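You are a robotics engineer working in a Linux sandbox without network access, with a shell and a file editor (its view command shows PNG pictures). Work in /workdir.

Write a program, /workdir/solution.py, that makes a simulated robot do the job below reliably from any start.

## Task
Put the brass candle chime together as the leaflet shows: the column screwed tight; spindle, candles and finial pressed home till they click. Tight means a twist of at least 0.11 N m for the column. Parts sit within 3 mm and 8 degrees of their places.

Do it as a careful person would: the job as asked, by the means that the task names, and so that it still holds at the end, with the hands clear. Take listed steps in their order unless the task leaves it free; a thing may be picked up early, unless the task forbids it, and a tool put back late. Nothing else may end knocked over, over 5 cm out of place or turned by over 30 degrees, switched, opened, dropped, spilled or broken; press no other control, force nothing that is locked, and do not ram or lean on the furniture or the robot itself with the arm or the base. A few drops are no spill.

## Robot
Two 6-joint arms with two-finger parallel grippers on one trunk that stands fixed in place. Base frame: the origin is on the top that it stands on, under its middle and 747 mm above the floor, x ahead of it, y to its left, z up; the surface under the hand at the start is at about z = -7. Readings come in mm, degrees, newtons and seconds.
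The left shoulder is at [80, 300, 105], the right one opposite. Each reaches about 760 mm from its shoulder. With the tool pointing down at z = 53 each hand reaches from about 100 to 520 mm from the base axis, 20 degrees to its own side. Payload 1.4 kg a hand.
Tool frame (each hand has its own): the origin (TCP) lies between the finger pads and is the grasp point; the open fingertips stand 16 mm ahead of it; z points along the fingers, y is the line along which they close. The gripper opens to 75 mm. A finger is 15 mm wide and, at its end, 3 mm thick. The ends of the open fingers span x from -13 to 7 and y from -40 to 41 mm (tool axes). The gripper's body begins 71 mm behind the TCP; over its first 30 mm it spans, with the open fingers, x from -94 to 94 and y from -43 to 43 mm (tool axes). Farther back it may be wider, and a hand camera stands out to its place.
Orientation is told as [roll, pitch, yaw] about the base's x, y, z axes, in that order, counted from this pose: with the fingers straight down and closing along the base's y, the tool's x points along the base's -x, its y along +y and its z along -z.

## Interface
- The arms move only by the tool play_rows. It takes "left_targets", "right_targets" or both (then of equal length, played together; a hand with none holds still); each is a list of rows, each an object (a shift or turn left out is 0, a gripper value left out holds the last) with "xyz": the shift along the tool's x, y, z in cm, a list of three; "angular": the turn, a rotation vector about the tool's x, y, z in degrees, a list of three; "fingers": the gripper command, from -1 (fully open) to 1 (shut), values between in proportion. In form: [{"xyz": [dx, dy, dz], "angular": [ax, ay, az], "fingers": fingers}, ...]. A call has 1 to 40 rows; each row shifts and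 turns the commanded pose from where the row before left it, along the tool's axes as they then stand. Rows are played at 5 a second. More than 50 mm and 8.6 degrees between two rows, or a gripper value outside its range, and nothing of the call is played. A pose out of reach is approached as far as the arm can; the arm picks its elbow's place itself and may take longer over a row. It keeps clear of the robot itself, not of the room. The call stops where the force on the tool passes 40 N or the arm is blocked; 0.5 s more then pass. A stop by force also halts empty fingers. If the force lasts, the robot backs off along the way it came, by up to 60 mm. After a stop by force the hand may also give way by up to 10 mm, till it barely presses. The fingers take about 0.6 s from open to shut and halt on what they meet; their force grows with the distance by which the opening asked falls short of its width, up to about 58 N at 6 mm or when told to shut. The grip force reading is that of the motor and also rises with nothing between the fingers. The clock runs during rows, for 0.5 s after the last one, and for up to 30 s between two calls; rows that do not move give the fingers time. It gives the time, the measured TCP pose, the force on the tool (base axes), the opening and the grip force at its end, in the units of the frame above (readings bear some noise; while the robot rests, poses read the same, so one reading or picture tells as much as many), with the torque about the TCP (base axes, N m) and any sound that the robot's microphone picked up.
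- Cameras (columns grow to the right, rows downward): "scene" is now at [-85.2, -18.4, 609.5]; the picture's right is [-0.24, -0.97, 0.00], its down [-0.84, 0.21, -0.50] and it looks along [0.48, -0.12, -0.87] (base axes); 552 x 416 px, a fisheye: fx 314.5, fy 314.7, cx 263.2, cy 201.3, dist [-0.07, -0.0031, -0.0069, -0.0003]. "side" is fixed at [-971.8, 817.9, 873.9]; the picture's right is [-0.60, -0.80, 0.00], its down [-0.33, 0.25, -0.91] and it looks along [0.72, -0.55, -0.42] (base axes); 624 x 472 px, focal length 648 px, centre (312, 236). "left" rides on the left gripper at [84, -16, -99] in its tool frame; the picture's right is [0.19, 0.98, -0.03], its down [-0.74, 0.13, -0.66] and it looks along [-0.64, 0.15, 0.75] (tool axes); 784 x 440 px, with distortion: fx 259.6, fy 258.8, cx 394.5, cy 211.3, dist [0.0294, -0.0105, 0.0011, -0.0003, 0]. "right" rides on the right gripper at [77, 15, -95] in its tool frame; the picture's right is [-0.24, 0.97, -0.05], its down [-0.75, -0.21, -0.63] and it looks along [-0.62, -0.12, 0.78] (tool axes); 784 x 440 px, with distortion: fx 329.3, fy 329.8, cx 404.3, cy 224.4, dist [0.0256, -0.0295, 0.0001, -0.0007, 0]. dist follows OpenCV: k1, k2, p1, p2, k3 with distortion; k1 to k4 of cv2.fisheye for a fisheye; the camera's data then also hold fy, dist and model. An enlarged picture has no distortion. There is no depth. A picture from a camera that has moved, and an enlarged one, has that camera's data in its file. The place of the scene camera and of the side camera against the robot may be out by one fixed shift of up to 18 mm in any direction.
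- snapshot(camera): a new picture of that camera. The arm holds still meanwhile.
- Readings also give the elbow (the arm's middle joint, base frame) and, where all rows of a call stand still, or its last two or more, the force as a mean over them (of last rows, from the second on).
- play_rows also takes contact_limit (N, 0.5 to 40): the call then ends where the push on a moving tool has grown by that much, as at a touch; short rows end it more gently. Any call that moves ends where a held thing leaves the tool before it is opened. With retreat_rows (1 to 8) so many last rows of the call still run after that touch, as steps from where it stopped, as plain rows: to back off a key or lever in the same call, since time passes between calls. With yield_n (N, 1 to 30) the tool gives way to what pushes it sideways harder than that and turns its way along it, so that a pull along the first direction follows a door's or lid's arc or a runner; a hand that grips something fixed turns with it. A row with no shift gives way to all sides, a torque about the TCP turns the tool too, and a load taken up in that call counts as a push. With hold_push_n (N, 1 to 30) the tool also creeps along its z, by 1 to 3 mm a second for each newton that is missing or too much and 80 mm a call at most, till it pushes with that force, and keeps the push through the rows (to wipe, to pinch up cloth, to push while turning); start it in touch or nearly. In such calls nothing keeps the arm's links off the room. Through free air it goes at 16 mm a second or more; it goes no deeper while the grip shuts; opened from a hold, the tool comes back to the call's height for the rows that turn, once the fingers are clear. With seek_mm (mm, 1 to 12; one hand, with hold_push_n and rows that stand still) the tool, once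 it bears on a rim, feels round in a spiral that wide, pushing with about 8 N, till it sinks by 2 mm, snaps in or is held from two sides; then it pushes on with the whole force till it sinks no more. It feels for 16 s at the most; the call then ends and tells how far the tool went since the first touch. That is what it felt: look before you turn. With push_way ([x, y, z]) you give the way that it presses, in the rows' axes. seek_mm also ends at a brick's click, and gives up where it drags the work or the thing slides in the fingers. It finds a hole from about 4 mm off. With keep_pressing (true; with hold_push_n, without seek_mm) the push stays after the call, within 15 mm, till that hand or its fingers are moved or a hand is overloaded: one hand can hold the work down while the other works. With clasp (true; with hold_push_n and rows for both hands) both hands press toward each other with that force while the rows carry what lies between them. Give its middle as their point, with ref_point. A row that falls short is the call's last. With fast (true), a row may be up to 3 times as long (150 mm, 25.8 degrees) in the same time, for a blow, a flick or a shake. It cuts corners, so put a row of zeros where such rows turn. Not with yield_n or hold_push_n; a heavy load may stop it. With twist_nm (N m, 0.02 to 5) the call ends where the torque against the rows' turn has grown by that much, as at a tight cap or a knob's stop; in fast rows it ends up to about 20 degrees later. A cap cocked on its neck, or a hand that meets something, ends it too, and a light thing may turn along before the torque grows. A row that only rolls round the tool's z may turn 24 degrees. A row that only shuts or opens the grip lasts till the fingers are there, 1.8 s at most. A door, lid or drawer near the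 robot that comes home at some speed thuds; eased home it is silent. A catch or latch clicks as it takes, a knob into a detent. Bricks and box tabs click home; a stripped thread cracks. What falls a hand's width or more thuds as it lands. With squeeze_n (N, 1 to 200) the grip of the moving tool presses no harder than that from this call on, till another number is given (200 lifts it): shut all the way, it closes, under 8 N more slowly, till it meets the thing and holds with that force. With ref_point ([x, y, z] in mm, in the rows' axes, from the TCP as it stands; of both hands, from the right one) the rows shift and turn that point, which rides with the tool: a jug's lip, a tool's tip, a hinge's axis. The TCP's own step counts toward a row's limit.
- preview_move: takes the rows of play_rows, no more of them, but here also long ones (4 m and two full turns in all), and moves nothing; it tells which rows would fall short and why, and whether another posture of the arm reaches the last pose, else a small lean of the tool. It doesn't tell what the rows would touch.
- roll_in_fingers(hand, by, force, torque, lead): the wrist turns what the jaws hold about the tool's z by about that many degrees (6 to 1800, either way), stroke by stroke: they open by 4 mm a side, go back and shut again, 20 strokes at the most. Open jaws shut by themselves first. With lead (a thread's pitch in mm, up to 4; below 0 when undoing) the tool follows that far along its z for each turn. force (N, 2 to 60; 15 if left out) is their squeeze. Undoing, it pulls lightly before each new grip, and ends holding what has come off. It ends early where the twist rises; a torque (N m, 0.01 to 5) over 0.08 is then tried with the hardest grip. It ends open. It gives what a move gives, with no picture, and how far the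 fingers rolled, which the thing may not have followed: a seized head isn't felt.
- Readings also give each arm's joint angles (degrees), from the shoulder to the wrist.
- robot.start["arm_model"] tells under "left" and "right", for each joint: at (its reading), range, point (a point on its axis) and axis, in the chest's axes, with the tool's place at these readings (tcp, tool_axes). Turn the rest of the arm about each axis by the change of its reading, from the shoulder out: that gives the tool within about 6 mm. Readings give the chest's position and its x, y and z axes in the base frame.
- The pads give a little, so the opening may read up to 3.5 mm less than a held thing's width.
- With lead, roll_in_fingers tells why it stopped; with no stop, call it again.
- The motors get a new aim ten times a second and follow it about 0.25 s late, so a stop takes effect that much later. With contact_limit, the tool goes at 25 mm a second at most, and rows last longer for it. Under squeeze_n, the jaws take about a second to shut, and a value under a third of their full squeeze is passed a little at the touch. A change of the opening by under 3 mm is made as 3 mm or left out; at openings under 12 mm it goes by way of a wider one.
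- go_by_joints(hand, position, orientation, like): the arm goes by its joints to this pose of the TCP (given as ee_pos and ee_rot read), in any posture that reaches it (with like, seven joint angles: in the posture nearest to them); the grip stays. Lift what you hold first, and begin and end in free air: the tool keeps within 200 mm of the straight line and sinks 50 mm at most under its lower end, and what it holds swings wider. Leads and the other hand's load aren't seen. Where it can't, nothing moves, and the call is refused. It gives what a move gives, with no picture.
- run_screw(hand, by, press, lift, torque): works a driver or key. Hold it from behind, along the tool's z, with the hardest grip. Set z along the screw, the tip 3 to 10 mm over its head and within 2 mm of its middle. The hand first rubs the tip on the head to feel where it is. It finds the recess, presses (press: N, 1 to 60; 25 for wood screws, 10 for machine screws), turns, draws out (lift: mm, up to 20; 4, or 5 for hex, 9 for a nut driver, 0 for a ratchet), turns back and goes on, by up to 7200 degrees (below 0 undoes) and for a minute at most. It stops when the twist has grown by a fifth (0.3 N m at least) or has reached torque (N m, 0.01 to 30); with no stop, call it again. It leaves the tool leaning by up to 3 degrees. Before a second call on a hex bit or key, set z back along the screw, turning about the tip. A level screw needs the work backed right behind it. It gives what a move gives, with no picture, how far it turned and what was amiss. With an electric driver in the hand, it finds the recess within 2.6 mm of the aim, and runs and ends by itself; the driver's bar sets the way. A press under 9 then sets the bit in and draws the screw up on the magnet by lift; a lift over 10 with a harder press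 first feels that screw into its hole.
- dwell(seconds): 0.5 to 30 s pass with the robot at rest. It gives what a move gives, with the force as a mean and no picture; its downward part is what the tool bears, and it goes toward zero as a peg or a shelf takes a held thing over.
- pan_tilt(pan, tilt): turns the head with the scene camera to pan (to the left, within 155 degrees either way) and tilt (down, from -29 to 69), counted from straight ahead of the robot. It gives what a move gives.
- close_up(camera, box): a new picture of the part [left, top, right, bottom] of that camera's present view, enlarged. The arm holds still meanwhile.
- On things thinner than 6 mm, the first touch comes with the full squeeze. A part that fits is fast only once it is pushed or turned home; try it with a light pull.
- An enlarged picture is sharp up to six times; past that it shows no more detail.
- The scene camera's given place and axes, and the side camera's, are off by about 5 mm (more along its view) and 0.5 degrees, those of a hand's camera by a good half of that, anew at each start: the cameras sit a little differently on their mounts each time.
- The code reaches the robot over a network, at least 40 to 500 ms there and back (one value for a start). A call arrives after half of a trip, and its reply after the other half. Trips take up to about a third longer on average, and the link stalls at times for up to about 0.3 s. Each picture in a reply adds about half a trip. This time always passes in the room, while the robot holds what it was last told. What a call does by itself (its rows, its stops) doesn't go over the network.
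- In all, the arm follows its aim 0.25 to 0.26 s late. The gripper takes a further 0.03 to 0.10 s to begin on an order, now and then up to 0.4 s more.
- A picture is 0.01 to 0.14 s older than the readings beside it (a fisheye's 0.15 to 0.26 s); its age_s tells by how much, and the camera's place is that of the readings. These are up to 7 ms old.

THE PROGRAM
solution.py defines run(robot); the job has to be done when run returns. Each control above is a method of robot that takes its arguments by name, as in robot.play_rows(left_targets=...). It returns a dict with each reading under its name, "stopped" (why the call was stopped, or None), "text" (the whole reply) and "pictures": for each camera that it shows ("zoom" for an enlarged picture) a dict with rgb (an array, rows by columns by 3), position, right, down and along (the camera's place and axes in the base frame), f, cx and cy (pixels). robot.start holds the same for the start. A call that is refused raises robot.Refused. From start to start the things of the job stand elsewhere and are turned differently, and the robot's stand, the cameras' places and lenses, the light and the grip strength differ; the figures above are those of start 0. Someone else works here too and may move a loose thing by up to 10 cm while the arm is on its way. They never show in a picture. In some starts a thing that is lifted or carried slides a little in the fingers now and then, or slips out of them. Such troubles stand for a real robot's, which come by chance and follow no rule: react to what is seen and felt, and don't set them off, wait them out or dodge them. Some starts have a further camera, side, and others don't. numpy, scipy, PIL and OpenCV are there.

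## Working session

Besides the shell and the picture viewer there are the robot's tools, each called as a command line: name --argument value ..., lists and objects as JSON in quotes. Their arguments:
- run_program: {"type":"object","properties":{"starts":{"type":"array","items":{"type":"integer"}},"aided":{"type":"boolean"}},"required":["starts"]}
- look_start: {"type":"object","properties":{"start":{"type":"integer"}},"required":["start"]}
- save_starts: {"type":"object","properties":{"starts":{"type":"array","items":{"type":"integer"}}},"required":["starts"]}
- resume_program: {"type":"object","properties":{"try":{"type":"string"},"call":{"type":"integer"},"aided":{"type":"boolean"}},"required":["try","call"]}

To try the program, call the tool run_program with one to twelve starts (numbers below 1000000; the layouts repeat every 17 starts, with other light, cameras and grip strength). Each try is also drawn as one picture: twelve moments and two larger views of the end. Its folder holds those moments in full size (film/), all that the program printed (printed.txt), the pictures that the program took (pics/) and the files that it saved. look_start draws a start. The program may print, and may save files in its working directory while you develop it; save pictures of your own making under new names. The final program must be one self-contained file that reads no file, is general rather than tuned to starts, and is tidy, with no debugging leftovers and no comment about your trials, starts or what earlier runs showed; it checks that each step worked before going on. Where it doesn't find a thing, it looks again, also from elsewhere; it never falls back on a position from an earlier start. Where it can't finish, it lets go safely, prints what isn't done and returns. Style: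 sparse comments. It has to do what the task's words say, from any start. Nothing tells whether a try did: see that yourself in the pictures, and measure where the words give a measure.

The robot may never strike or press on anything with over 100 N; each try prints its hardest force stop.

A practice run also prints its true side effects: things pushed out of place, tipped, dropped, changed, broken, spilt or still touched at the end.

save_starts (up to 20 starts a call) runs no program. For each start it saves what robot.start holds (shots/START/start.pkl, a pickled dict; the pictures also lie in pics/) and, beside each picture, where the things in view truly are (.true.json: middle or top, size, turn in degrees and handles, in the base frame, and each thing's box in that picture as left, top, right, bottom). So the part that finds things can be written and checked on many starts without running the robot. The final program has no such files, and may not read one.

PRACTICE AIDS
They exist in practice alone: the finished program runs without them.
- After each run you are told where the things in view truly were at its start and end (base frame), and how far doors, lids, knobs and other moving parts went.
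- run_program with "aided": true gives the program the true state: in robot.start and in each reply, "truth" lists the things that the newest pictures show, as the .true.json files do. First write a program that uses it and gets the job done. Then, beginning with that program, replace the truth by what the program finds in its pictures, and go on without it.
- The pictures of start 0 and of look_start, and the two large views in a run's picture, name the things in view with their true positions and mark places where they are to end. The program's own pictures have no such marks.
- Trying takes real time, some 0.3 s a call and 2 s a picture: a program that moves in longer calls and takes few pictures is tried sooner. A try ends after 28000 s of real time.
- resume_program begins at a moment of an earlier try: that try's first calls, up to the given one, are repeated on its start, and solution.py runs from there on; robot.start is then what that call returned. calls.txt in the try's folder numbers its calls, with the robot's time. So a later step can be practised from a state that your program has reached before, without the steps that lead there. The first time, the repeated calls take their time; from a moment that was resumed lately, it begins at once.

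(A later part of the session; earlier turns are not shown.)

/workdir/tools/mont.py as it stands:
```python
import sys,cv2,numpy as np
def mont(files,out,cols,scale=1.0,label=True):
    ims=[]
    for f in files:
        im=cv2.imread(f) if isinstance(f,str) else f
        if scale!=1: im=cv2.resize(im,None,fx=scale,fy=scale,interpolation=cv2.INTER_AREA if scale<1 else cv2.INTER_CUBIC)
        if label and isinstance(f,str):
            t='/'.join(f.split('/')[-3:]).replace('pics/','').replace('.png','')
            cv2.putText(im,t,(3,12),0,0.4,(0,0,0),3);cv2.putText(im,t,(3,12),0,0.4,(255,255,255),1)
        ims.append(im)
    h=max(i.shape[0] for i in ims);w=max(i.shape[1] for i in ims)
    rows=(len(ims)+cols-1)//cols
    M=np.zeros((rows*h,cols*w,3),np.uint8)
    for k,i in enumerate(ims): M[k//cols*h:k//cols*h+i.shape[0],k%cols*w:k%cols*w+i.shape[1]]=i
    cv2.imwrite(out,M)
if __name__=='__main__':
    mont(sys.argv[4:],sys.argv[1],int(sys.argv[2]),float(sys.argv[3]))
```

View /workdir/v/a.png

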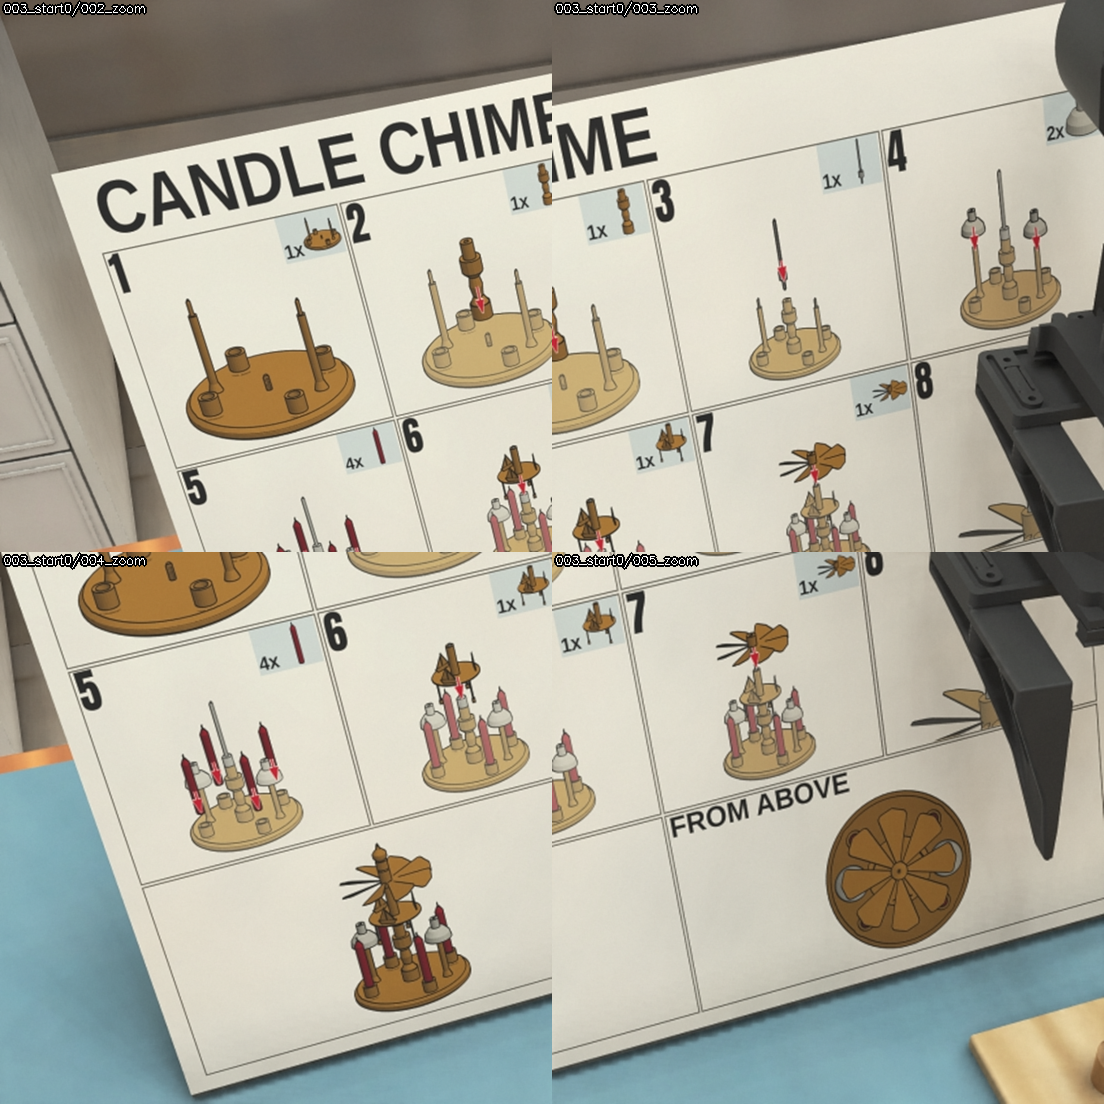

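View /workdir/v/b.png

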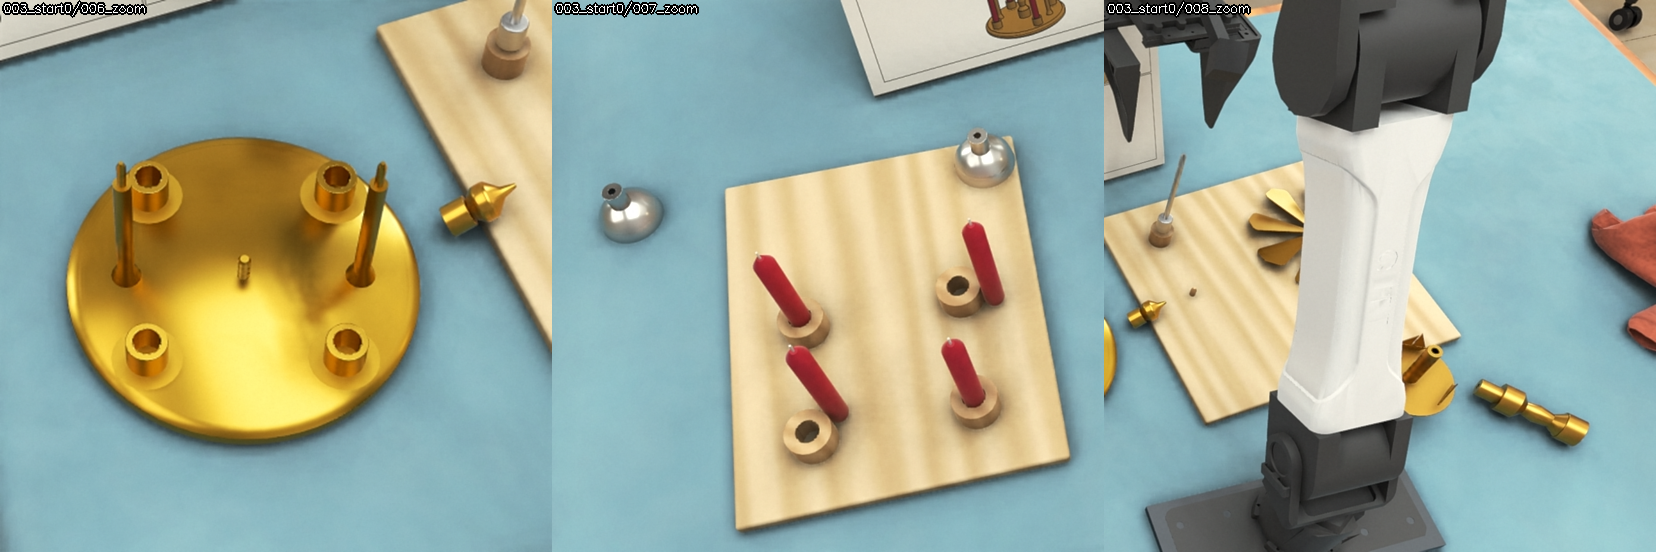

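```bash
cd /workdir; cat shots/1/pics/000_scene.true.json | head -c 1200; echo; cat > tools/summ.py <<'E'
import json,glob,pickle,sys
for s in map(int,sys.argv[1:]):
    T={}
    for f in sorted(glob.glob(f'shots/{s}/pics/*.true.json')):
        d=json.load(open(f))
        d=d if isinstance(d,list) else d.get('things',d)
        for t in d:
            T[(t['name'],tuple(t.get('centre',[0])))]=t
    st=pickle.load(open(f'shots/{s}/start.pkl','rb'))
    print('==',s,list(st['pictures']),st['head pan, tilt'],st['left_ee_pos'],st['right_ee_pos'])
    print('; '.join(f"{k[0].replace('chime ','')} {[int(x) for x in k[1]]} y{t.get('yaw',0):.0f}"+(f" TILT{t['tilt']}" if t.get('tilt') else '') for k,t in sorted(T.items())))
E
python3 tools/summ.py $(seq 0 16)
```

```text
{"time_s": 0.0, "things": [{"name": "chime base", "centre": [361.0, -18.0, 46.0], "size": [164.0, 164.0, 100.0], "yaw": -86.0, "tilt": 0, "foot_top_z": [-4.0, 96.0], "box": [170, 223, 235, 288]}, {"name": "boat carousel", "centre": [267.0, -390.0, 41.0], "size": [72.0, 72.0, 80.0], "yaw": -135.0, "tilt": 10, "foot_top_z": [-7.0, 89.0], "box": [338, 209, 354, 235]}, {"name": "fan wheel", "centre": [432.0, -341.0, 16.0], "size": [130.0, 130.0, 24.0], "yaw": 146.0, "tilt": 0, "foot_top_z": [4.0, 28.0], "box": [282, 175, 329, 210]}, {"name": "bell", "centre": [426.0, 124.0, 11.0], "size": [38.0, 36.0, 30.0], "yaw": -119.0, "tilt": 0, "foot_top_z": [-4.0, 26.0], "box": [140, 246, 154, 262]}, {"name": "bell", "centre": [201.0, 75.0, 11.0], "size": [38.0, 36.0, 30.0], "yaw": -108.0, "tilt": 0, "foot_top_z": [-4.0, 26.0], "box": [176, 317, 194, 334]}, {"name": "column", "centre": [398.0, -125.0, 8.0], "size": [25.0, 25.0, 85.0], "yaw": 120.0, "tilt": 89, "foot_top_z": [-10.0, 25.0], "box": [222, 217, 250, 239]}, {"name":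 "spindle", "centre": [445.0, -197.0, 61.0], "size": [14.0, 14.0, 114.0], "yaw": -78.0, "tilt": 0, "foot_top_z": [4.0, 118.0], "box": [251, 177, 257, 206]}, {"name": "finia
== 0 ['scene', 'right', 'left', 'side'] [-13.8, 60.2] [392.3, 297.1, 105.3] [398.7, -296.3, 119.6]
bell [339, 19, 16] y-107; bell [357, 238, 8] y14; boat carousel [148, -434, 33] y-176; brass parts board [293, -381, 5] y-84; candle board [248, 91, 5] y-91; base [267, -133, 43] y76; candle [177, 47, 43] y120; candle [192, 123, 43] y101; candle [243, 28, 43] y-95; candle [249, 136, 43] y-118; column [105, -534, 5] y-136 TILT89; fan wheel [325, -442, 13] y-73; finial [276, -251, 9] y92 TILT59; leaflet [529, -116, 125] y-84; spindle [359, -294, 58] y-84; yellow napkin [251, 529, 8] y0
== 1 ['scene', 'right', 'left', 'side'] [-25.9, 49.3] [397.9, 296.7, 112.5] [397.5, -296.4, 119.1]
bell [201, 75, 11] y-108; bell [426, 124, 11] y-119; boat carousel [267, -390, 41] y-135 TILT10; brass parts board [388, -291, 8] y-78; candle board [285, 191, 8] y-94; base [361, -18, 46] y-86; candle [195, 251, 46] y95; candle [212, 151, 46] y57; candle [282, 146, 46] y57; candle [288, 236, 46] y76; column [398, -125, 8] y120 TILT89; fan wheel [432, -341, 16] y146; finial [216, -188, 5] y-85 TILT85; leaflet [593, 34, 128] y-78; spindle [445, -197, 61] y-78; yellow napkin [187, 595, 11] y0
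== 2 ['scene', 'right', 'left', 'side'] [7.4, 67.1] [398.2, 296.0, 112.6] [397.8, -296.5, 119.0]
bell [132, 189, 7] y-130; bell [410, 352, 7] y-18; boat carousel [232, -382, 40] y168; brass parts board [304, -314, 4] y-95; candle board [302, 193, 4] y-83; base [313, -23, 42] y82; candle [228, 205, 42] y101; candle [238, 139, 42] y1; candle [297, 237, 42] y-116; candle [308, 148, 42] y31; column [385, -132, 4] y1 TILT89; fan wheel [341, -381, 12] y-70; finial [354, -220, 9] y-170 TILT84; leaflet [557, -7, 125] y-89; spindle [386, -241, 57] y-95; yellow napkin [274, 610, 8] y0
== 3 ['scene', 'right', 'left', 'side'] [1.1, 64.3] [397.7, 295.9, 129.9] [398.5, -297.1, 125.8]
bell [234, 51, 8] y-56; bell [258, 237, 16] y44; brass parts board [268, -338, 5] y-113; candle board [364, 189, 5] y-87; base [372, -75, 43] y165; candle [292, 231, 43] y150; candle [297, 141, 43] y-48; candle [362, 234, 43] y157; candle [367, 144, 43] y-58; column [152, -236, 6] y-133 TILT87; fan wheel [297, -419, 13] y76; finial [155, -130, 2] y-166 TILT84; leaflet [589, -124, 125] y-98; spindle [368, -294, 58] y-113; yellow napkin [437, 573, 8] y0
== 4 ['scene', 'right', 'left', 'side'] [-31.7, 64.2] [397.3, 296.5, 127.1] [394.6, -296.9, 121.0]
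bell [272, 176, 11] y-17; bell [384, -16, 19] y172; boat carousel [73, -450, 36] y-76; brass parts board [258, -395, 8] y-109; candle board [342, 42, 8] y-104; base [274, -140, 46] y-100; candle [267, -11, 47] y-73; candle [286, 103, 47] y-40; candle [331, -1, 47] y-67; candle [365, 65, 47] y-87; column [263, -310, 16] y8 TILT88; fan wheel [276, -460, 16] y-170; finial [179, -339, 14] y67 TILT84; leaflet [555, -246, 129] y-103; spindle [355, -344, 61] y-109; yellow napkin [449, 455, 12] y0
== 5 ['scene', 'right', 'left', 'side'] [3.8, 68.8] [398.6, 296.6, 108.8] [399.1, -296.7, 116.0]
bell [204, 231, 13] y-142; bell [527, 304, 13] y-2; boat carousel [159, -386, 41] y29 TILT10; brass parts board [286, -316, 10] y-94; candle board [372, 162, 10] y-96; base [348, -27, 48] y144; candle [296, 103, 49] y49; candle [297, 233, 49] y-37; candle [367, 117, 49] y29; candle [377, 207, 49] y27; column [229, -158, 11] y95 TILT88; fan wheel [343, -382, 18] y66; finial [134, -257, 8] y168 TILT85; leaflet [581, -70, 131] y-99; spindle [366, -241, 63] y-94; yellow napkin [389, 595, 14] y0
== 6 ['scene', 'right', 'left', 'side'] [23.0, 61.4] [397.4, 296.2, 111.6] [397.9, -297.1, 118.7]
bell [214, 386, 6] y-151; bell [381, 146, 12] y27 TILT21; boat carousel [168, -93, 31] y157; brass parts board [368, -279, 3] y-77; candle board [322, 240, 3] y-85; base [343, 39, 41] y-85; candle [248, 278, 42] y-94; candle [256, 188, 42] y143; candle [311, 183, 42] y-148; candle [311, 263, 42] y35; column [455, -86, 3] y-140 TILT89; fan wheel [420, -307, 11] y98; finial [289, -294, 8] y101 TILT84; leaflet [564, 81, 124] y-84; spindle [423, -184, 56] y-77; yellow napkin [281, 656, 7] y0
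== 7 ['scene', 'right', 'left', 'side'] [-3.9, 44.2] [398.5, 296.4, 111.6] [398.8, -296.5, 117.7]
bell [119, 82, 13] y-171; bell [364, -185, 13] y-152; boat carousel [178, -472, 46] y70; brass parts board [242, -381, 10] y-90; candle board [275, 100, 10] y-95; base [226, -95, 48] y70; candle [201, 61, 48] y63; candle [227, 134, 48] y153; candle [282, 71, 48] y-16; candle [285, 162, 48] y168; column [356, -278, 16] y4 TILT81; fan wheel [312, -436, 18] y-25; finial [83, -452, 7] y-167 TILT85; leaflet [521, -144, 130] y-93; spindle [318, -302, 63] y-90; yellow napkin [294, 532, 13] y0
== 8 ['scene', 'right', 'left', 'side'] [-33.5, 57.3] [397.2, 296.1, 111.5] [398.3, -295.1, 118.3]
bell [405, 50, 20] y-104; bell [461, 162, 20] y-170; boat carousel [250, -390, 45] y146; brass parts board [333, -374, 9] y-84; candle board [352, 130, 9] y-103; base [312, -86, 47] y-9; candle [273, 102, 48] y-13; candle [317, 184, 48] y-156; candle [342, 86, 48] y-76; candle [352, 189, 48] y-49; column [302, -238, 13] y-139 TILT97; fan wheel [406, -424, 17] y121; finial [255, -285, 15] y-120 TILT83; leaflet [601, -135, 130] y-91; spindle [399, -289, 62] y-85 TILT3; yellow napkin [347, 528, 13] y0
== 9 ['scene', 'right', 'left', 'side'] [-13.6, 54.6] [397.1, 295.9, 113.1] [397.4, -296.0, 120.0]
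bell [292, 196, 7] y82; bell [386, -78, 7] y46; boat carousel [125, -440, 32] y-139; brass parts board [384, -474, 4] y-79; candle board [330, 25, 4] y-70; base [410, -234, 42] y-94; candle [249, 44, 42] y-25; candle [295, -56, 42] y65; candle [320, 45, 42] y-129; candle [346, -17, 42] y-133; column [214, -379, 7] y95 TILT97; fan wheel [431, -496, 12] y-109; finial [391, -368, 9] y172 TILT84; leaflet [610, -184, 124] y-80; spindle [443, -381, 57] y-79; yellow napkin [243, 422, 7] y0
== 10 ['scene', 'right', 'left', 'side'] [2.3, 63.2] [398.9, 296.7, 110.4] [399.0, -295.7, 118.1]
bell [182, 67, 11] y126 TILT14; bell [196, 136, 15] y-90; boat carousel [152, -398, 37] y-48 TILT10; brass parts board [281, -312, 4] y-91; candle board [305, 156, 4] y-92; base [257, -62, 42] y-82; candle [220, 211, 42] y119; candle [232, 95, 42] y-173; candle [303, 111, 42] y24; candle [325, 198, 42] y11; column [331, -517, 4] y-157 TILT89; fan wheel [332, -346, 12] y-23; finial [217, -197, 9] y135 TILT84; leaflet [542, -125, 124] y-92; spindle [358, -234, 57] y-91; yellow napkin [301, 582, 7] y0
== 11 ['scene', 'right', 'left', 'side'] [-0.1, 60.8] [398.7, 296.9, 108.2] [398.7, -296.1, 118.3]
bell [191, 7, 7] y145; bell [402, 436, 7] y92; boat carousel [189, -253, 40] y114; brass parts board [270, -235, 4] y-103; candle board [402, 253, 4] y-99; base [346, 13, 42] y179; candle [314, 320, 43] y-58; candle [326, 220, 43] y-125; candle [392, 288, 43] y102; candle [394, 228, 43] y-17; column [114, -94, 5] y-36 TILT88; fan wheel [317, -285, 12] y-12; finial [241, -61, 2] y163 TILT85; leaflet [556, -85, 125] y-105; spindle [361, -173, 57] y-103; yellow napkin [493, 649, 8] y0
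== 12 ['scene', 'right', 'left', 'side'] [-12.9, 67.3] [397.2, 296.3, 110.9] [398.8, -296.8, 116.8]
bell [385, 307, 9] y-25; bell [470, 37, 9] y-35; boat carousel [125, -452, 20] y-79 TILT123; brass parts board [342, -368, 6] y-93; candle board [334, 146, 6] y-108; base [397, -108, 44] y-95; candle [244, 142, 44] y-115; candle [282, 211, 44] y43; candle [298, 105, 44] y-31; candle [342, 211, 44] y19; column [213, -170, 6] y22 TILT89; fan wheel [393, -435, 14] y-136; finial [175, -267, 3] y-94 TILT85; leaflet [616, -100, 126] y-92; spindle [421, -292, 59] y-93; yellow napkin [344, 546, 9] y0
== 13 ['scene', 'right', 'left', 'side'] [7.4, 57.8] [397.8, 296.2, 113.5] [396.9, -296.6, 120.5]
bell [191, 245, 11] y80; bell [463, 133, 19] y-131; boat carousel [238, -296, 44] y51; brass parts board [335, -273, 8] y-92; candle board [402, 190, 8] y-108; base [365, -6, 46] y-30; candle [322, 168, 46] y-174; candle [339, 277, 46] y-128; candle [388, 147, 46] y23; candle [417, 256, 46] y29; column [143, -151, 8] y6 TILT89; fan wheel [359, -323, 16] y-30; finial [326, -420, 6] y-103 TILT110; leaflet [617, -22, 128] y-97; spindle [413, -196, 61] y-92; yellow napkin [459, 615, 11] y0
== 14 ['scene', 'right', 'left', 'side'] [-20.6, 68.8] [399.2, 296.6, 110.8] [398.3, -296.6, 118.7]
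bell [170, 232, 8] y101; bell [370, 339, 16] y-166; boat carousel [156, -96, 33] y-51; brass parts board [387, -235, 5] y-81; candle board [314, 256, 5] y-79; base [317, -4, 43] y-95; candle [237, 287, 44] y65; candle [253, 199, 44] y166; candle [294, 315, 44] y149; candle [332, 187, 44] y120; column [390, -385, 9] y-28 TILT97; fan wheel [442, -259, 13] y-2; finial [505, -98, 3] y-5 TILT84; leaflet [609, 58, 126] y-83; orange t-shirt [337, -654, 29] y0; spindle [448, -144, 58] y-81
== 15 ['scene', 'right', 'left', 'side'] [17.1, 60.9] [397.8, 296.6, 112.2] [398.7, -296.5, 118.4]
bell [459, 304, 18] y-71; bell [476, 145, 10] y173; boat carousel [148, -188, 38] y118 TILT10; brass parts board [276, -209, 7] y-105; candle board [345, 266, 7] y-113; base [346, 51, 45] y-97; candle [263, 252, 46] y102; candle [298, 335, 46] y154; candle [327, 224, 46] y131; candle [362, 326, 46] y174; column [111, -13, 8] y175 TILT89; fan wheel [318, -265, 15] y45; finial [289, -42, 5] y169 TILT85; leaflet [599, 45, 128] y-99; orange t-shirt [104, -574, 30] y0; spindle [369, -150, 60] y-105
== 16 ['scene', 'right', 'left', 'side'] [-30.0, 46.1] [398.5, 296.3, 123.5] [397.2, -296.7, 125.5]
bell [387, 155, 17] y-117; bell [418, 68, 9] y153; boat carousel [210, -314, 42] y15; brass parts board [291, -366, 6] y-94; candle board [282, 161, 6] y-91; base [351, -75, 44] y-160; candle [206, 138, 45] y-97; candle [213, 207, 45] y-75; candle [283, 206, 45] y86; candle [293, 100, 45] y96; column [136, -168, 6] y-99 TILT89; fan wheel [324, -432, 14] y-38; finial [274, -201, 3] y-138 TILT85; leaflet [570, -52, 127] y-98; spindle [371, -294, 59] y23 TILT2; yellow napkin [360, 556, 10] y0
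```

```bash
cd /workdir; python3 tools/mont.py v/a.png 3 1 $(for i in $(seq 0 8); do echo shots/$i/pics/000_scene.png; done);python3 tools/mont.py v/b.png 3 1 $(for i in $(seq 9 16); do echo shots/$i/pics/000_scene.png; done)
```

```text
(no output)
```

View /workdir/v/a.png

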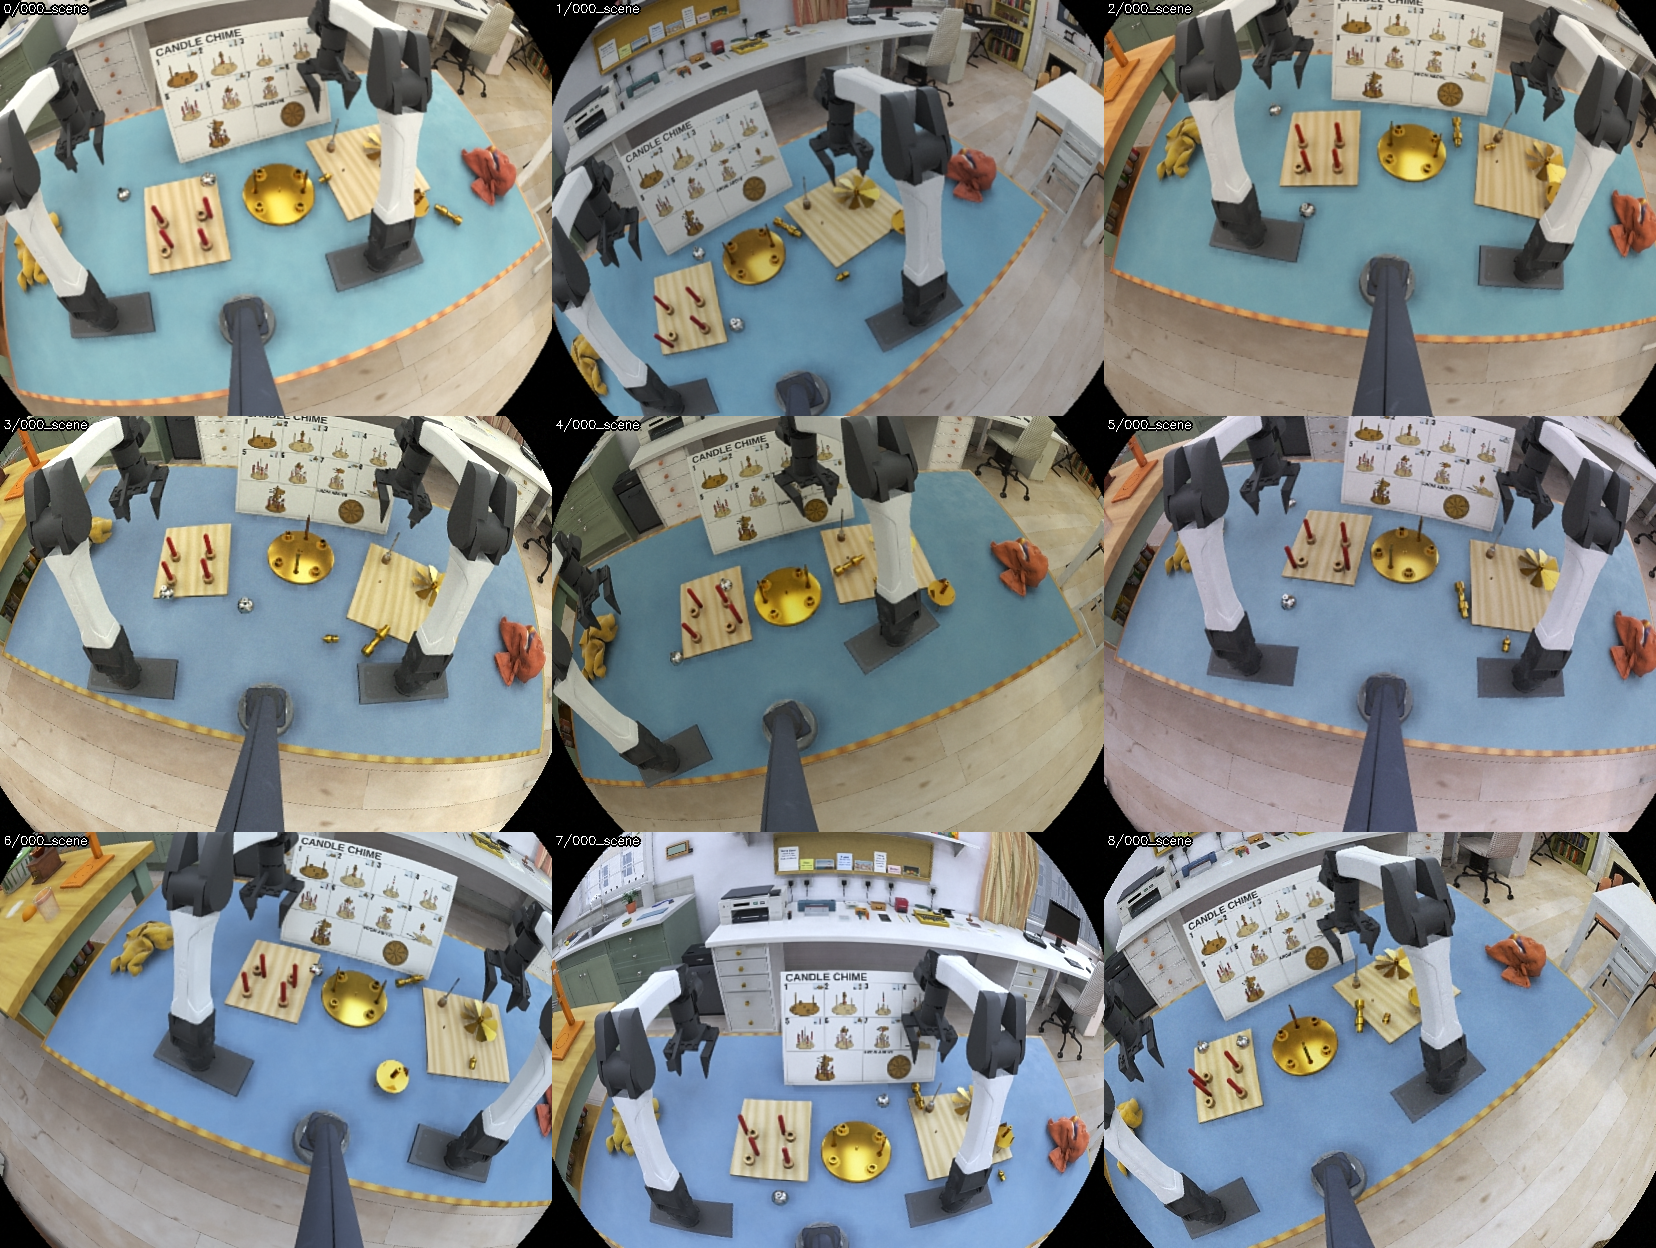

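View /workdir/v/b.png

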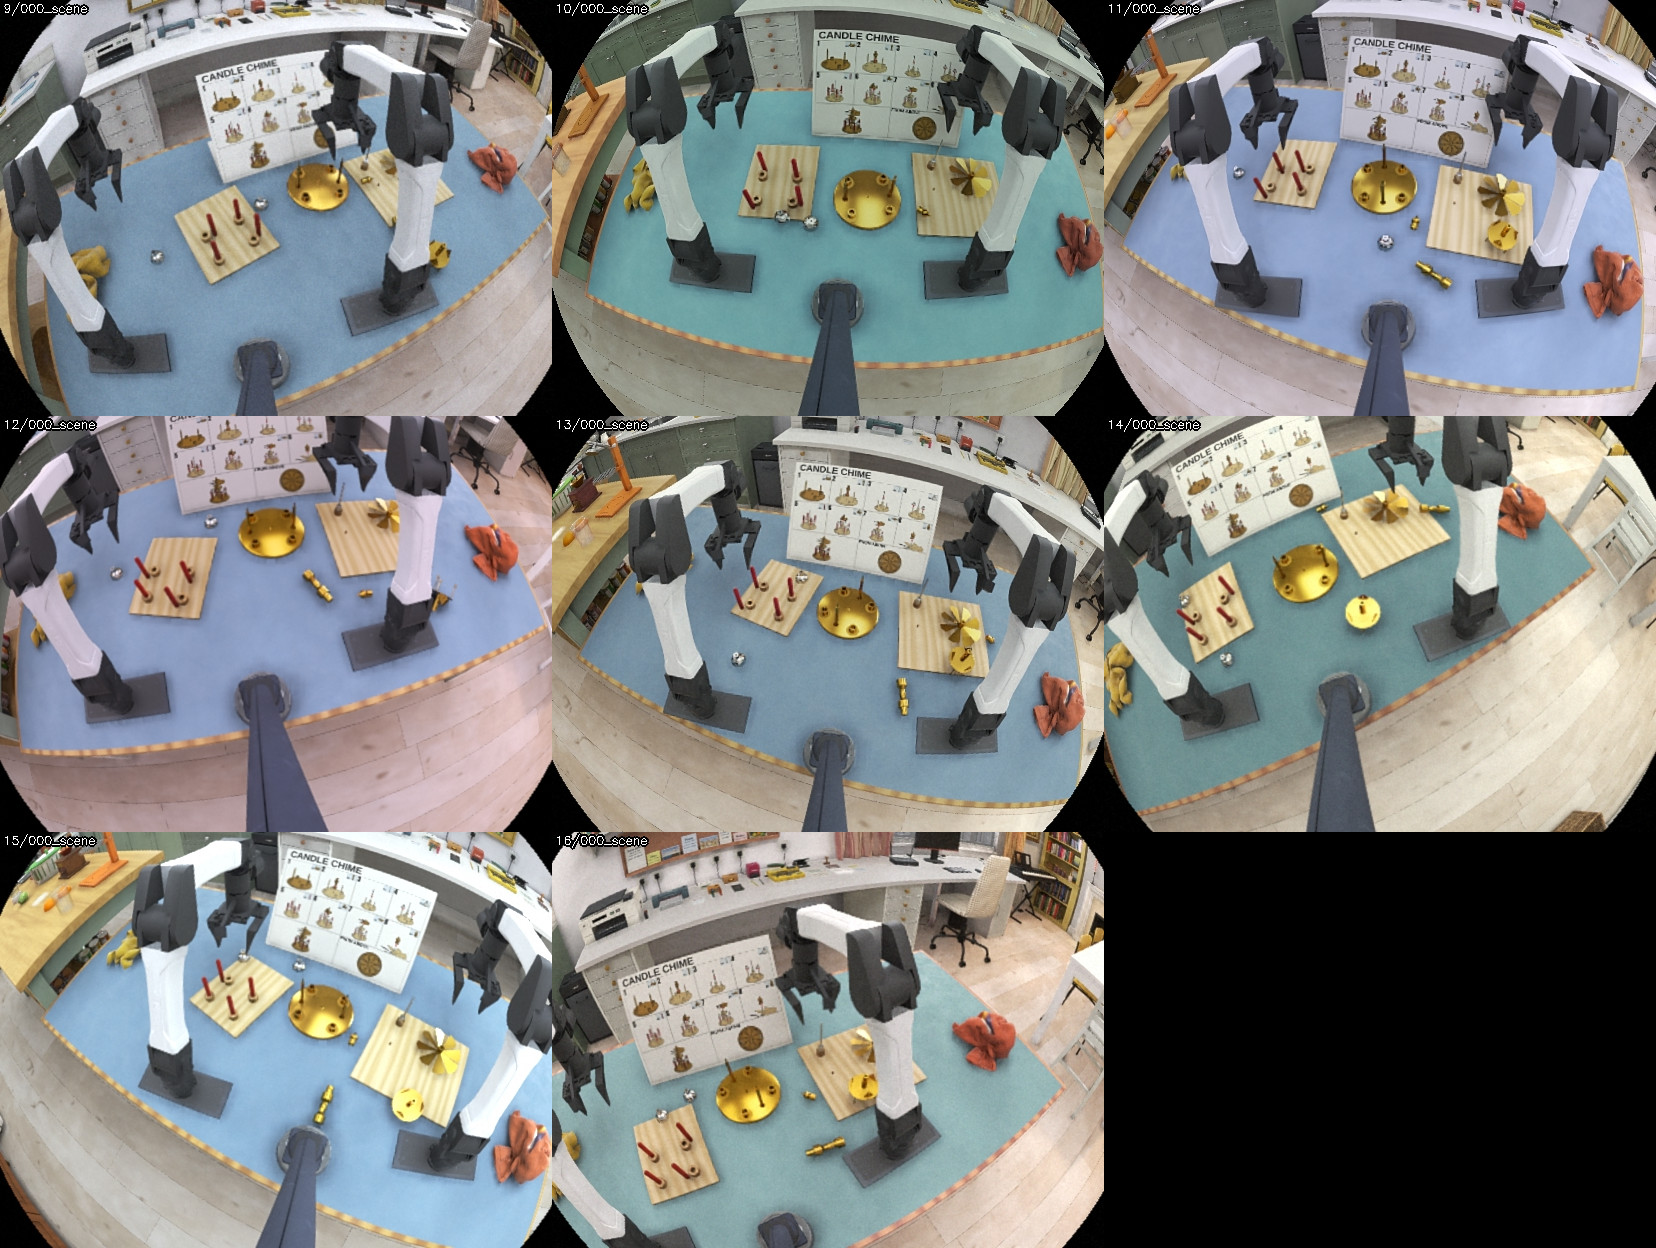

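```bash
cd /workdir; python3 - <<'E'
import json,glob,collections
S=collections.defaultdict(set)
for f in glob.glob('shots/*/pics/*.true.json'):
    for t in json.load(open(f))['things']:
        if 'size' in t: S[t['name']].add(tuple(t['size']))
print(dict(S))
import pickle
for s in range(0,17,3):
    st=pickle.load(open(f'shots/{s}/start.pkl','rb'))
    print(s,[(k,p['rgb'].shape,p['f'],p['position'].tolist()) for k,p in st['pictures'].items()], st['chest position'])
E
cat > solution.py <<'E'
import time,os,numpy as np
def run(robot):
    print(os.getcwd())
    def c(name,show=False,**k):
        t=time.time()
        r=getattr(robot,name)(**k)
        print(name,'real %.2f'%(time.time()-t),'t',r.get('time_s'),list(r.get('pictures',{})),r.get('right_ee_pos'),r.get('right_ee_rot'),r.get('right_joint angles'),r.get('right_contact_force'),r['stopped'])
        if show: print(r['text'],[k for k in r])
        return r
    c('play_rows',True,right_targets=[{'xyz':[1,0,-0.5]}]*4)
    c('play_rows',right_targets=[{'xyz':[0,0,0]}])
    c('play_rows',right_targets=[{'xyz':[0,0,0]}]*3)
    for i in range(6): c('play_rows',right_targets=[{'xyz':[0,0.1,0]}])
    for i in range(8): c('play_rows',right_targets=[{'xyz':[0,-0.1,0]}])
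    for i in range(6): c('play_rows',right_targets=[{'xyz':[-0.1,0,0]}])
    c('dwell',True,seconds=1)
    c('preview_move',True,right_targets=[{'xyz':[0,0,-10]}])
    c('snapshot',True,camera='right')
    c('pan_tilt',pan=0,tilt=55)
    c('close_up',True,camera='right',box=[300,150,500,300])
    c('go_by_joints',True,hand='right',position=[300,-300,200],orientation=[0,-30,0])
E
```

```text
{'chime base': {(164.0, 164.0, 100.0)}, 'fan wheel': {(130.0, 130.0, 24.0)}, 'bell': {(38.0, 36.0, 30.0)}, 'column': {(25.0, 25.0, 85.0)}, 'spindle': {(14.0, 14.0, 114.0)}, 'finial': {(19.0, 19.0, 36.0)}, 'chime candle': {(12.0, 12.0, 85.0)}, 'candle board': {(180.0, 220.0, 24.0)}, 'brass parts board': {(260.0, 240.0, 24.0)}, 'leaflet': {(420.0, 193.0, 265.0)}, 'boat carousel': {(72.0, 72.0, 80.0)}}
0 [('scene', (416, 552, 3), 314.5, [-85.2, -18.4, 609.5]), ('right', (440, 784, 3), 329.3, [323.0, -282.0, 214.8]), ('left', (440, 784, 3), 259.6, [312.3, 281.1, 207.2]), ('side', (472, 624, 3), 648.4, [-971.8, 817.9, 873.9])] [0.2, -0.0, 105.0]
3 [('scene', (416, 552, 3), 309.1, [-89.2, 1.3, 604.3]), ('right', (440, 784, 3), 315.0, [319.4, -288.7, 222.2]), ('left', (440, 784, 3), 267.4, [316.8, 285.0, 229.7]), ('side', (472, 624, 3), 648.4, [-485.1, 869.2, 473.9])] [0.1, -0.1, 105.0]
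6 [('scene', (416, 552, 3), 306.9, [-90.6, 29.5, 608.1]), ('right', (440, 784, 3), 254.5, [318.2, -276.3, 215.6]), ('left', (440, 784, 3), 276.6, [320.8, 275.2, 209.5]), ('side', (472, 624, 3), 648.4, [-521.4, -1279.7, 827.0])] [0.1, -0.1, 105.2]
9 [('scene', (416, 552, 3), 313.1, [-77.5, -20.0, 617.6]), ('right', (440, 784, 3), 306.3, [314.6, -277.7, 221.1]), ('left', (440, 784, 3), 294.0, [313.5, 273.0, 214.3]), ('side', (472, 624, 3), 648.4, [-89.6, -1369.8, 434.2])] [0.1, 0.1, 104.9]
12 [('scene', (416, 552, 3), 310.1, [-95.6, -14.7, 600.7]), ('right', (440, 784, 3), 270.1, [318.8, -280.4, 216.4]), ('left', (440, 784, 3), 316.9, [320.6, 276.2, 210.1]), ('side', (472, 624, 3), 648.4, [-136.5, 1037.8, 558.0])] [0.1, -0.1, 105.0]
15 [('scene', (416, 552, 3), 298.6, [-87.3, 22.4, 608.7]), ('right', (440, 784, 3), 235.5, [324.5, -276.4, 219.0]), ('left', (440, 784, 3), 231.8, [319.6, 278.6, 208.1]), ('side', (472, 624, 3), 648.4, [255.1, 844.0, 323.2])] [-0.0, 0.1, 105.1]
```

run_program --starts '[0]'

```text
start 0: the program ran to its end; ended at 32 s after 29 calls; force stops 0; side effects: none; picture: runs/004_start0/film.png
truly, at the start (base frame, mm): chime base middle [267.0, -133.0, 43.0], turned 76.0 degrees; boat carousel middle [148.0, -434.0, 33.0], turned -176.0 degrees; fan wheel middle [325.0, -442.0, 13.0], turned -73.0 degrees; bell middle [357.0, 238.0, 8.0], turned 14.0 degrees; bell middle [339.0, 19.0, 16.0], turned -107.0 degrees; column middle [105.0, -534.0, 5.0], turned -136.0 degrees; spindle middle [359.0, -294.0, 58.0], turned -84.0 degrees; finial middle [276.0, -251.0, 9.0], turned 92.0 degrees; chime candle middle [192.0, 123.0, 43.0], turned 101.0 degrees; chime candle middle [249.0, 136.0, 43.0], turned -118.0 degrees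; chime candle middle [177.0, 47.0, 43.0], turned 120.0 degrees; chime candle middle [243.0, 28.0, 43.0], turned -95.0 degrees; brass parts board middle [293.0, -381.0, 5.0], turned -84.0 degrees; leaflet middle [529.0, -116.0, 125.0], turned -84.0 degrees; candle board middle [248.0, 91.0, 5.0], turned -91.0 degrees; yellow napkin middle [251.0, 529.0, 8.0], its own corners [[134.0, 572.0, -3.0], [172.0, 485.0, -7.0], [310.0, 434.0, -4.0], [282.0, 587.0, -3.0]], 33% lying open
truly, at the end (base frame, mm): chime base middle [267.0, -133.0, 43.0], turned 76.0 degrees; boat carousel middle [148.0, -434.0, 33.0], turned -176.0 degrees; fan wheel middle [325.0, -442.0, 13.0], turned -73.0 degrees; bell middle [357.0, 238.0, 8.0], turned 14.0 degrees; bell middle [339.0, 19.0, 16.0], turned -107.0 degrees; column middle [105.0, -534.0, 5.0], turned -136.0 degrees; spindle middle [359.0, -294.0, 58.0], turned -84.0 degrees; finial middle [276.0, -251.0, 9.0], turned 92.0 degrees; chime candle middle [192.0, 123.0, 43.0], turned 101.0 degrees; chime candle middle [249.0, 136.0, 43.0], turned -118.0 degrees; chime candle middle [177.0, 47.0, 43.0], turned 120.0 degrees; chime candle middle [243.0, 28.0, 43.0], turned -95.0 degrees; brass parts board middle [293.0, -381.0, 5.0], turned -84.0 degrees; candle board middle [248.0, 91.0, 5.0], turned -91.0 degrees; yellow napkin middle [251.0, 529.0, 8.0], its own corners [[134.0, 572.0, -3.0], [172.0, 485.0, -7.0], [310.0, 434.0, -4.0], [282.0, 587.0, -3.0]], 33% lying open; leaflet middle [529.0, -116.0, 125.0], turned -84.0 degrees
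0.0], [0.0, 0.0, 1.0]]
head pan, tilt: [-13.8, 60.2] ['stopped', 'text', 'time_s', 'left_ee_pos', 'left_ee_rot', 'left_contact_force', 'left_mean force', 'left_moment', 'left_grip_width', 'left_finger_force', 'left_joint angles', 'left_elbow', 'right_ee_pos', 'right_ee_rot', 'right_contact_force', 'right_mean force', 'right_moment', 'right_grip_width', 'right_finger_force', 'right_joint angles', 'right_elbow', 'chest position', 'chest axes', 'head pan, tilt', 'pictures']
preview_move real 0.88 t None [] None None None None None
right hand would fall short: row 1 (row 1: joint 4 at its end (1 is at the shoulder); short by 79.0 mm and 0.0 degrees; no clear posture reaches the last pose from here; it does with the tool turned by [21.0, -21.0, -1.0] degrees about the base axes) ['stopped', 'text', 'right hand would fall short', 'pictures']
snapshot real 0.78 t None ['right'] None None None None None
taken ['stopped', 'text', 'taken', 'pictures']
pan_tilt real 1.43 t 29.4 [] [363.4, -297.7, 140.6] [0.3, 1.0, -0.2] [0.2, 17.7, 0.0, 80.6, 82.6, 89.7, 0.5] [-0.6, 1.5, -0.4] None
close_up real 0.89 t None ['zoom'] None None None None None
2.96 times; it has an f, cx and cy of its own ['stopped', 'text', '2.96 times; it has an f, cx and cy of its own', 'pictures']
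go_by_joints real 1.45 t 31.5 [] [299.3, -299.8, 198.4] [0.3, -29.5, -0.1] [-0.2, -22.2, 0.0, 107.5, 65.2, 89.6, -0.1] [1.1, 0.1, 1.0] None
time_s: 31.5
left_ee_pos: [392.2, 296.8, 105.3]
left_ee_rot: [-0.2, 2.3, 0.0]
left_contact_force: [0.7, 0.4, -1.1]
left_moment: [0.0, -0.01, 0.03]
left_grip_width: 75.0
left_finger_force: 0.1
left_joint angles: [0.4, 25.5, 0.0, 78.2, 78.6, 89.8, 0.4]
left_elbow: [194.0, 299.0, 343.0]
right_ee_pos: [299.3, -299.8, 198.4]
right_ee_rot: [0.3, -29.5, -0.1]
right_contact_force: [1.1, 0.1, 1.0]
right_moment: [-0.01, 0.02, -0.02]
right_grip_width: 75.0
right_finger_force: 0.0
right_joint angles: [-0.2, -22.2, 0.0, 107.5, 65.2, 89.6, -0.1]
right_elbow: [-19.9, -299.9, 349.0]
chest position: [0.2, -0.0, 105.0]
chest axes: [[1.0, 0.0, 0.0], [0.0, 1.0, 0.0], [0.0, 0.0, 1.0]]
head pan, tilt: [0.0, 55.0] ['stopped', 'text', 'time_s', 'left_ee_pos', 'left_ee_rot', 'left_contact_force', 'left_moment', 'left_grip_width', 'left_finger_force', 'left_joint angles', 'left_elbow', 'right_ee_pos', 'right_ee_rot', 'right_contact_force', 'right_moment', 'right_grip_width', 'right_finger_force', 'right_joint angles', 'right_elbow', 'chest position', 'chest axes', 'head pan, tilt', 'pictures']
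```

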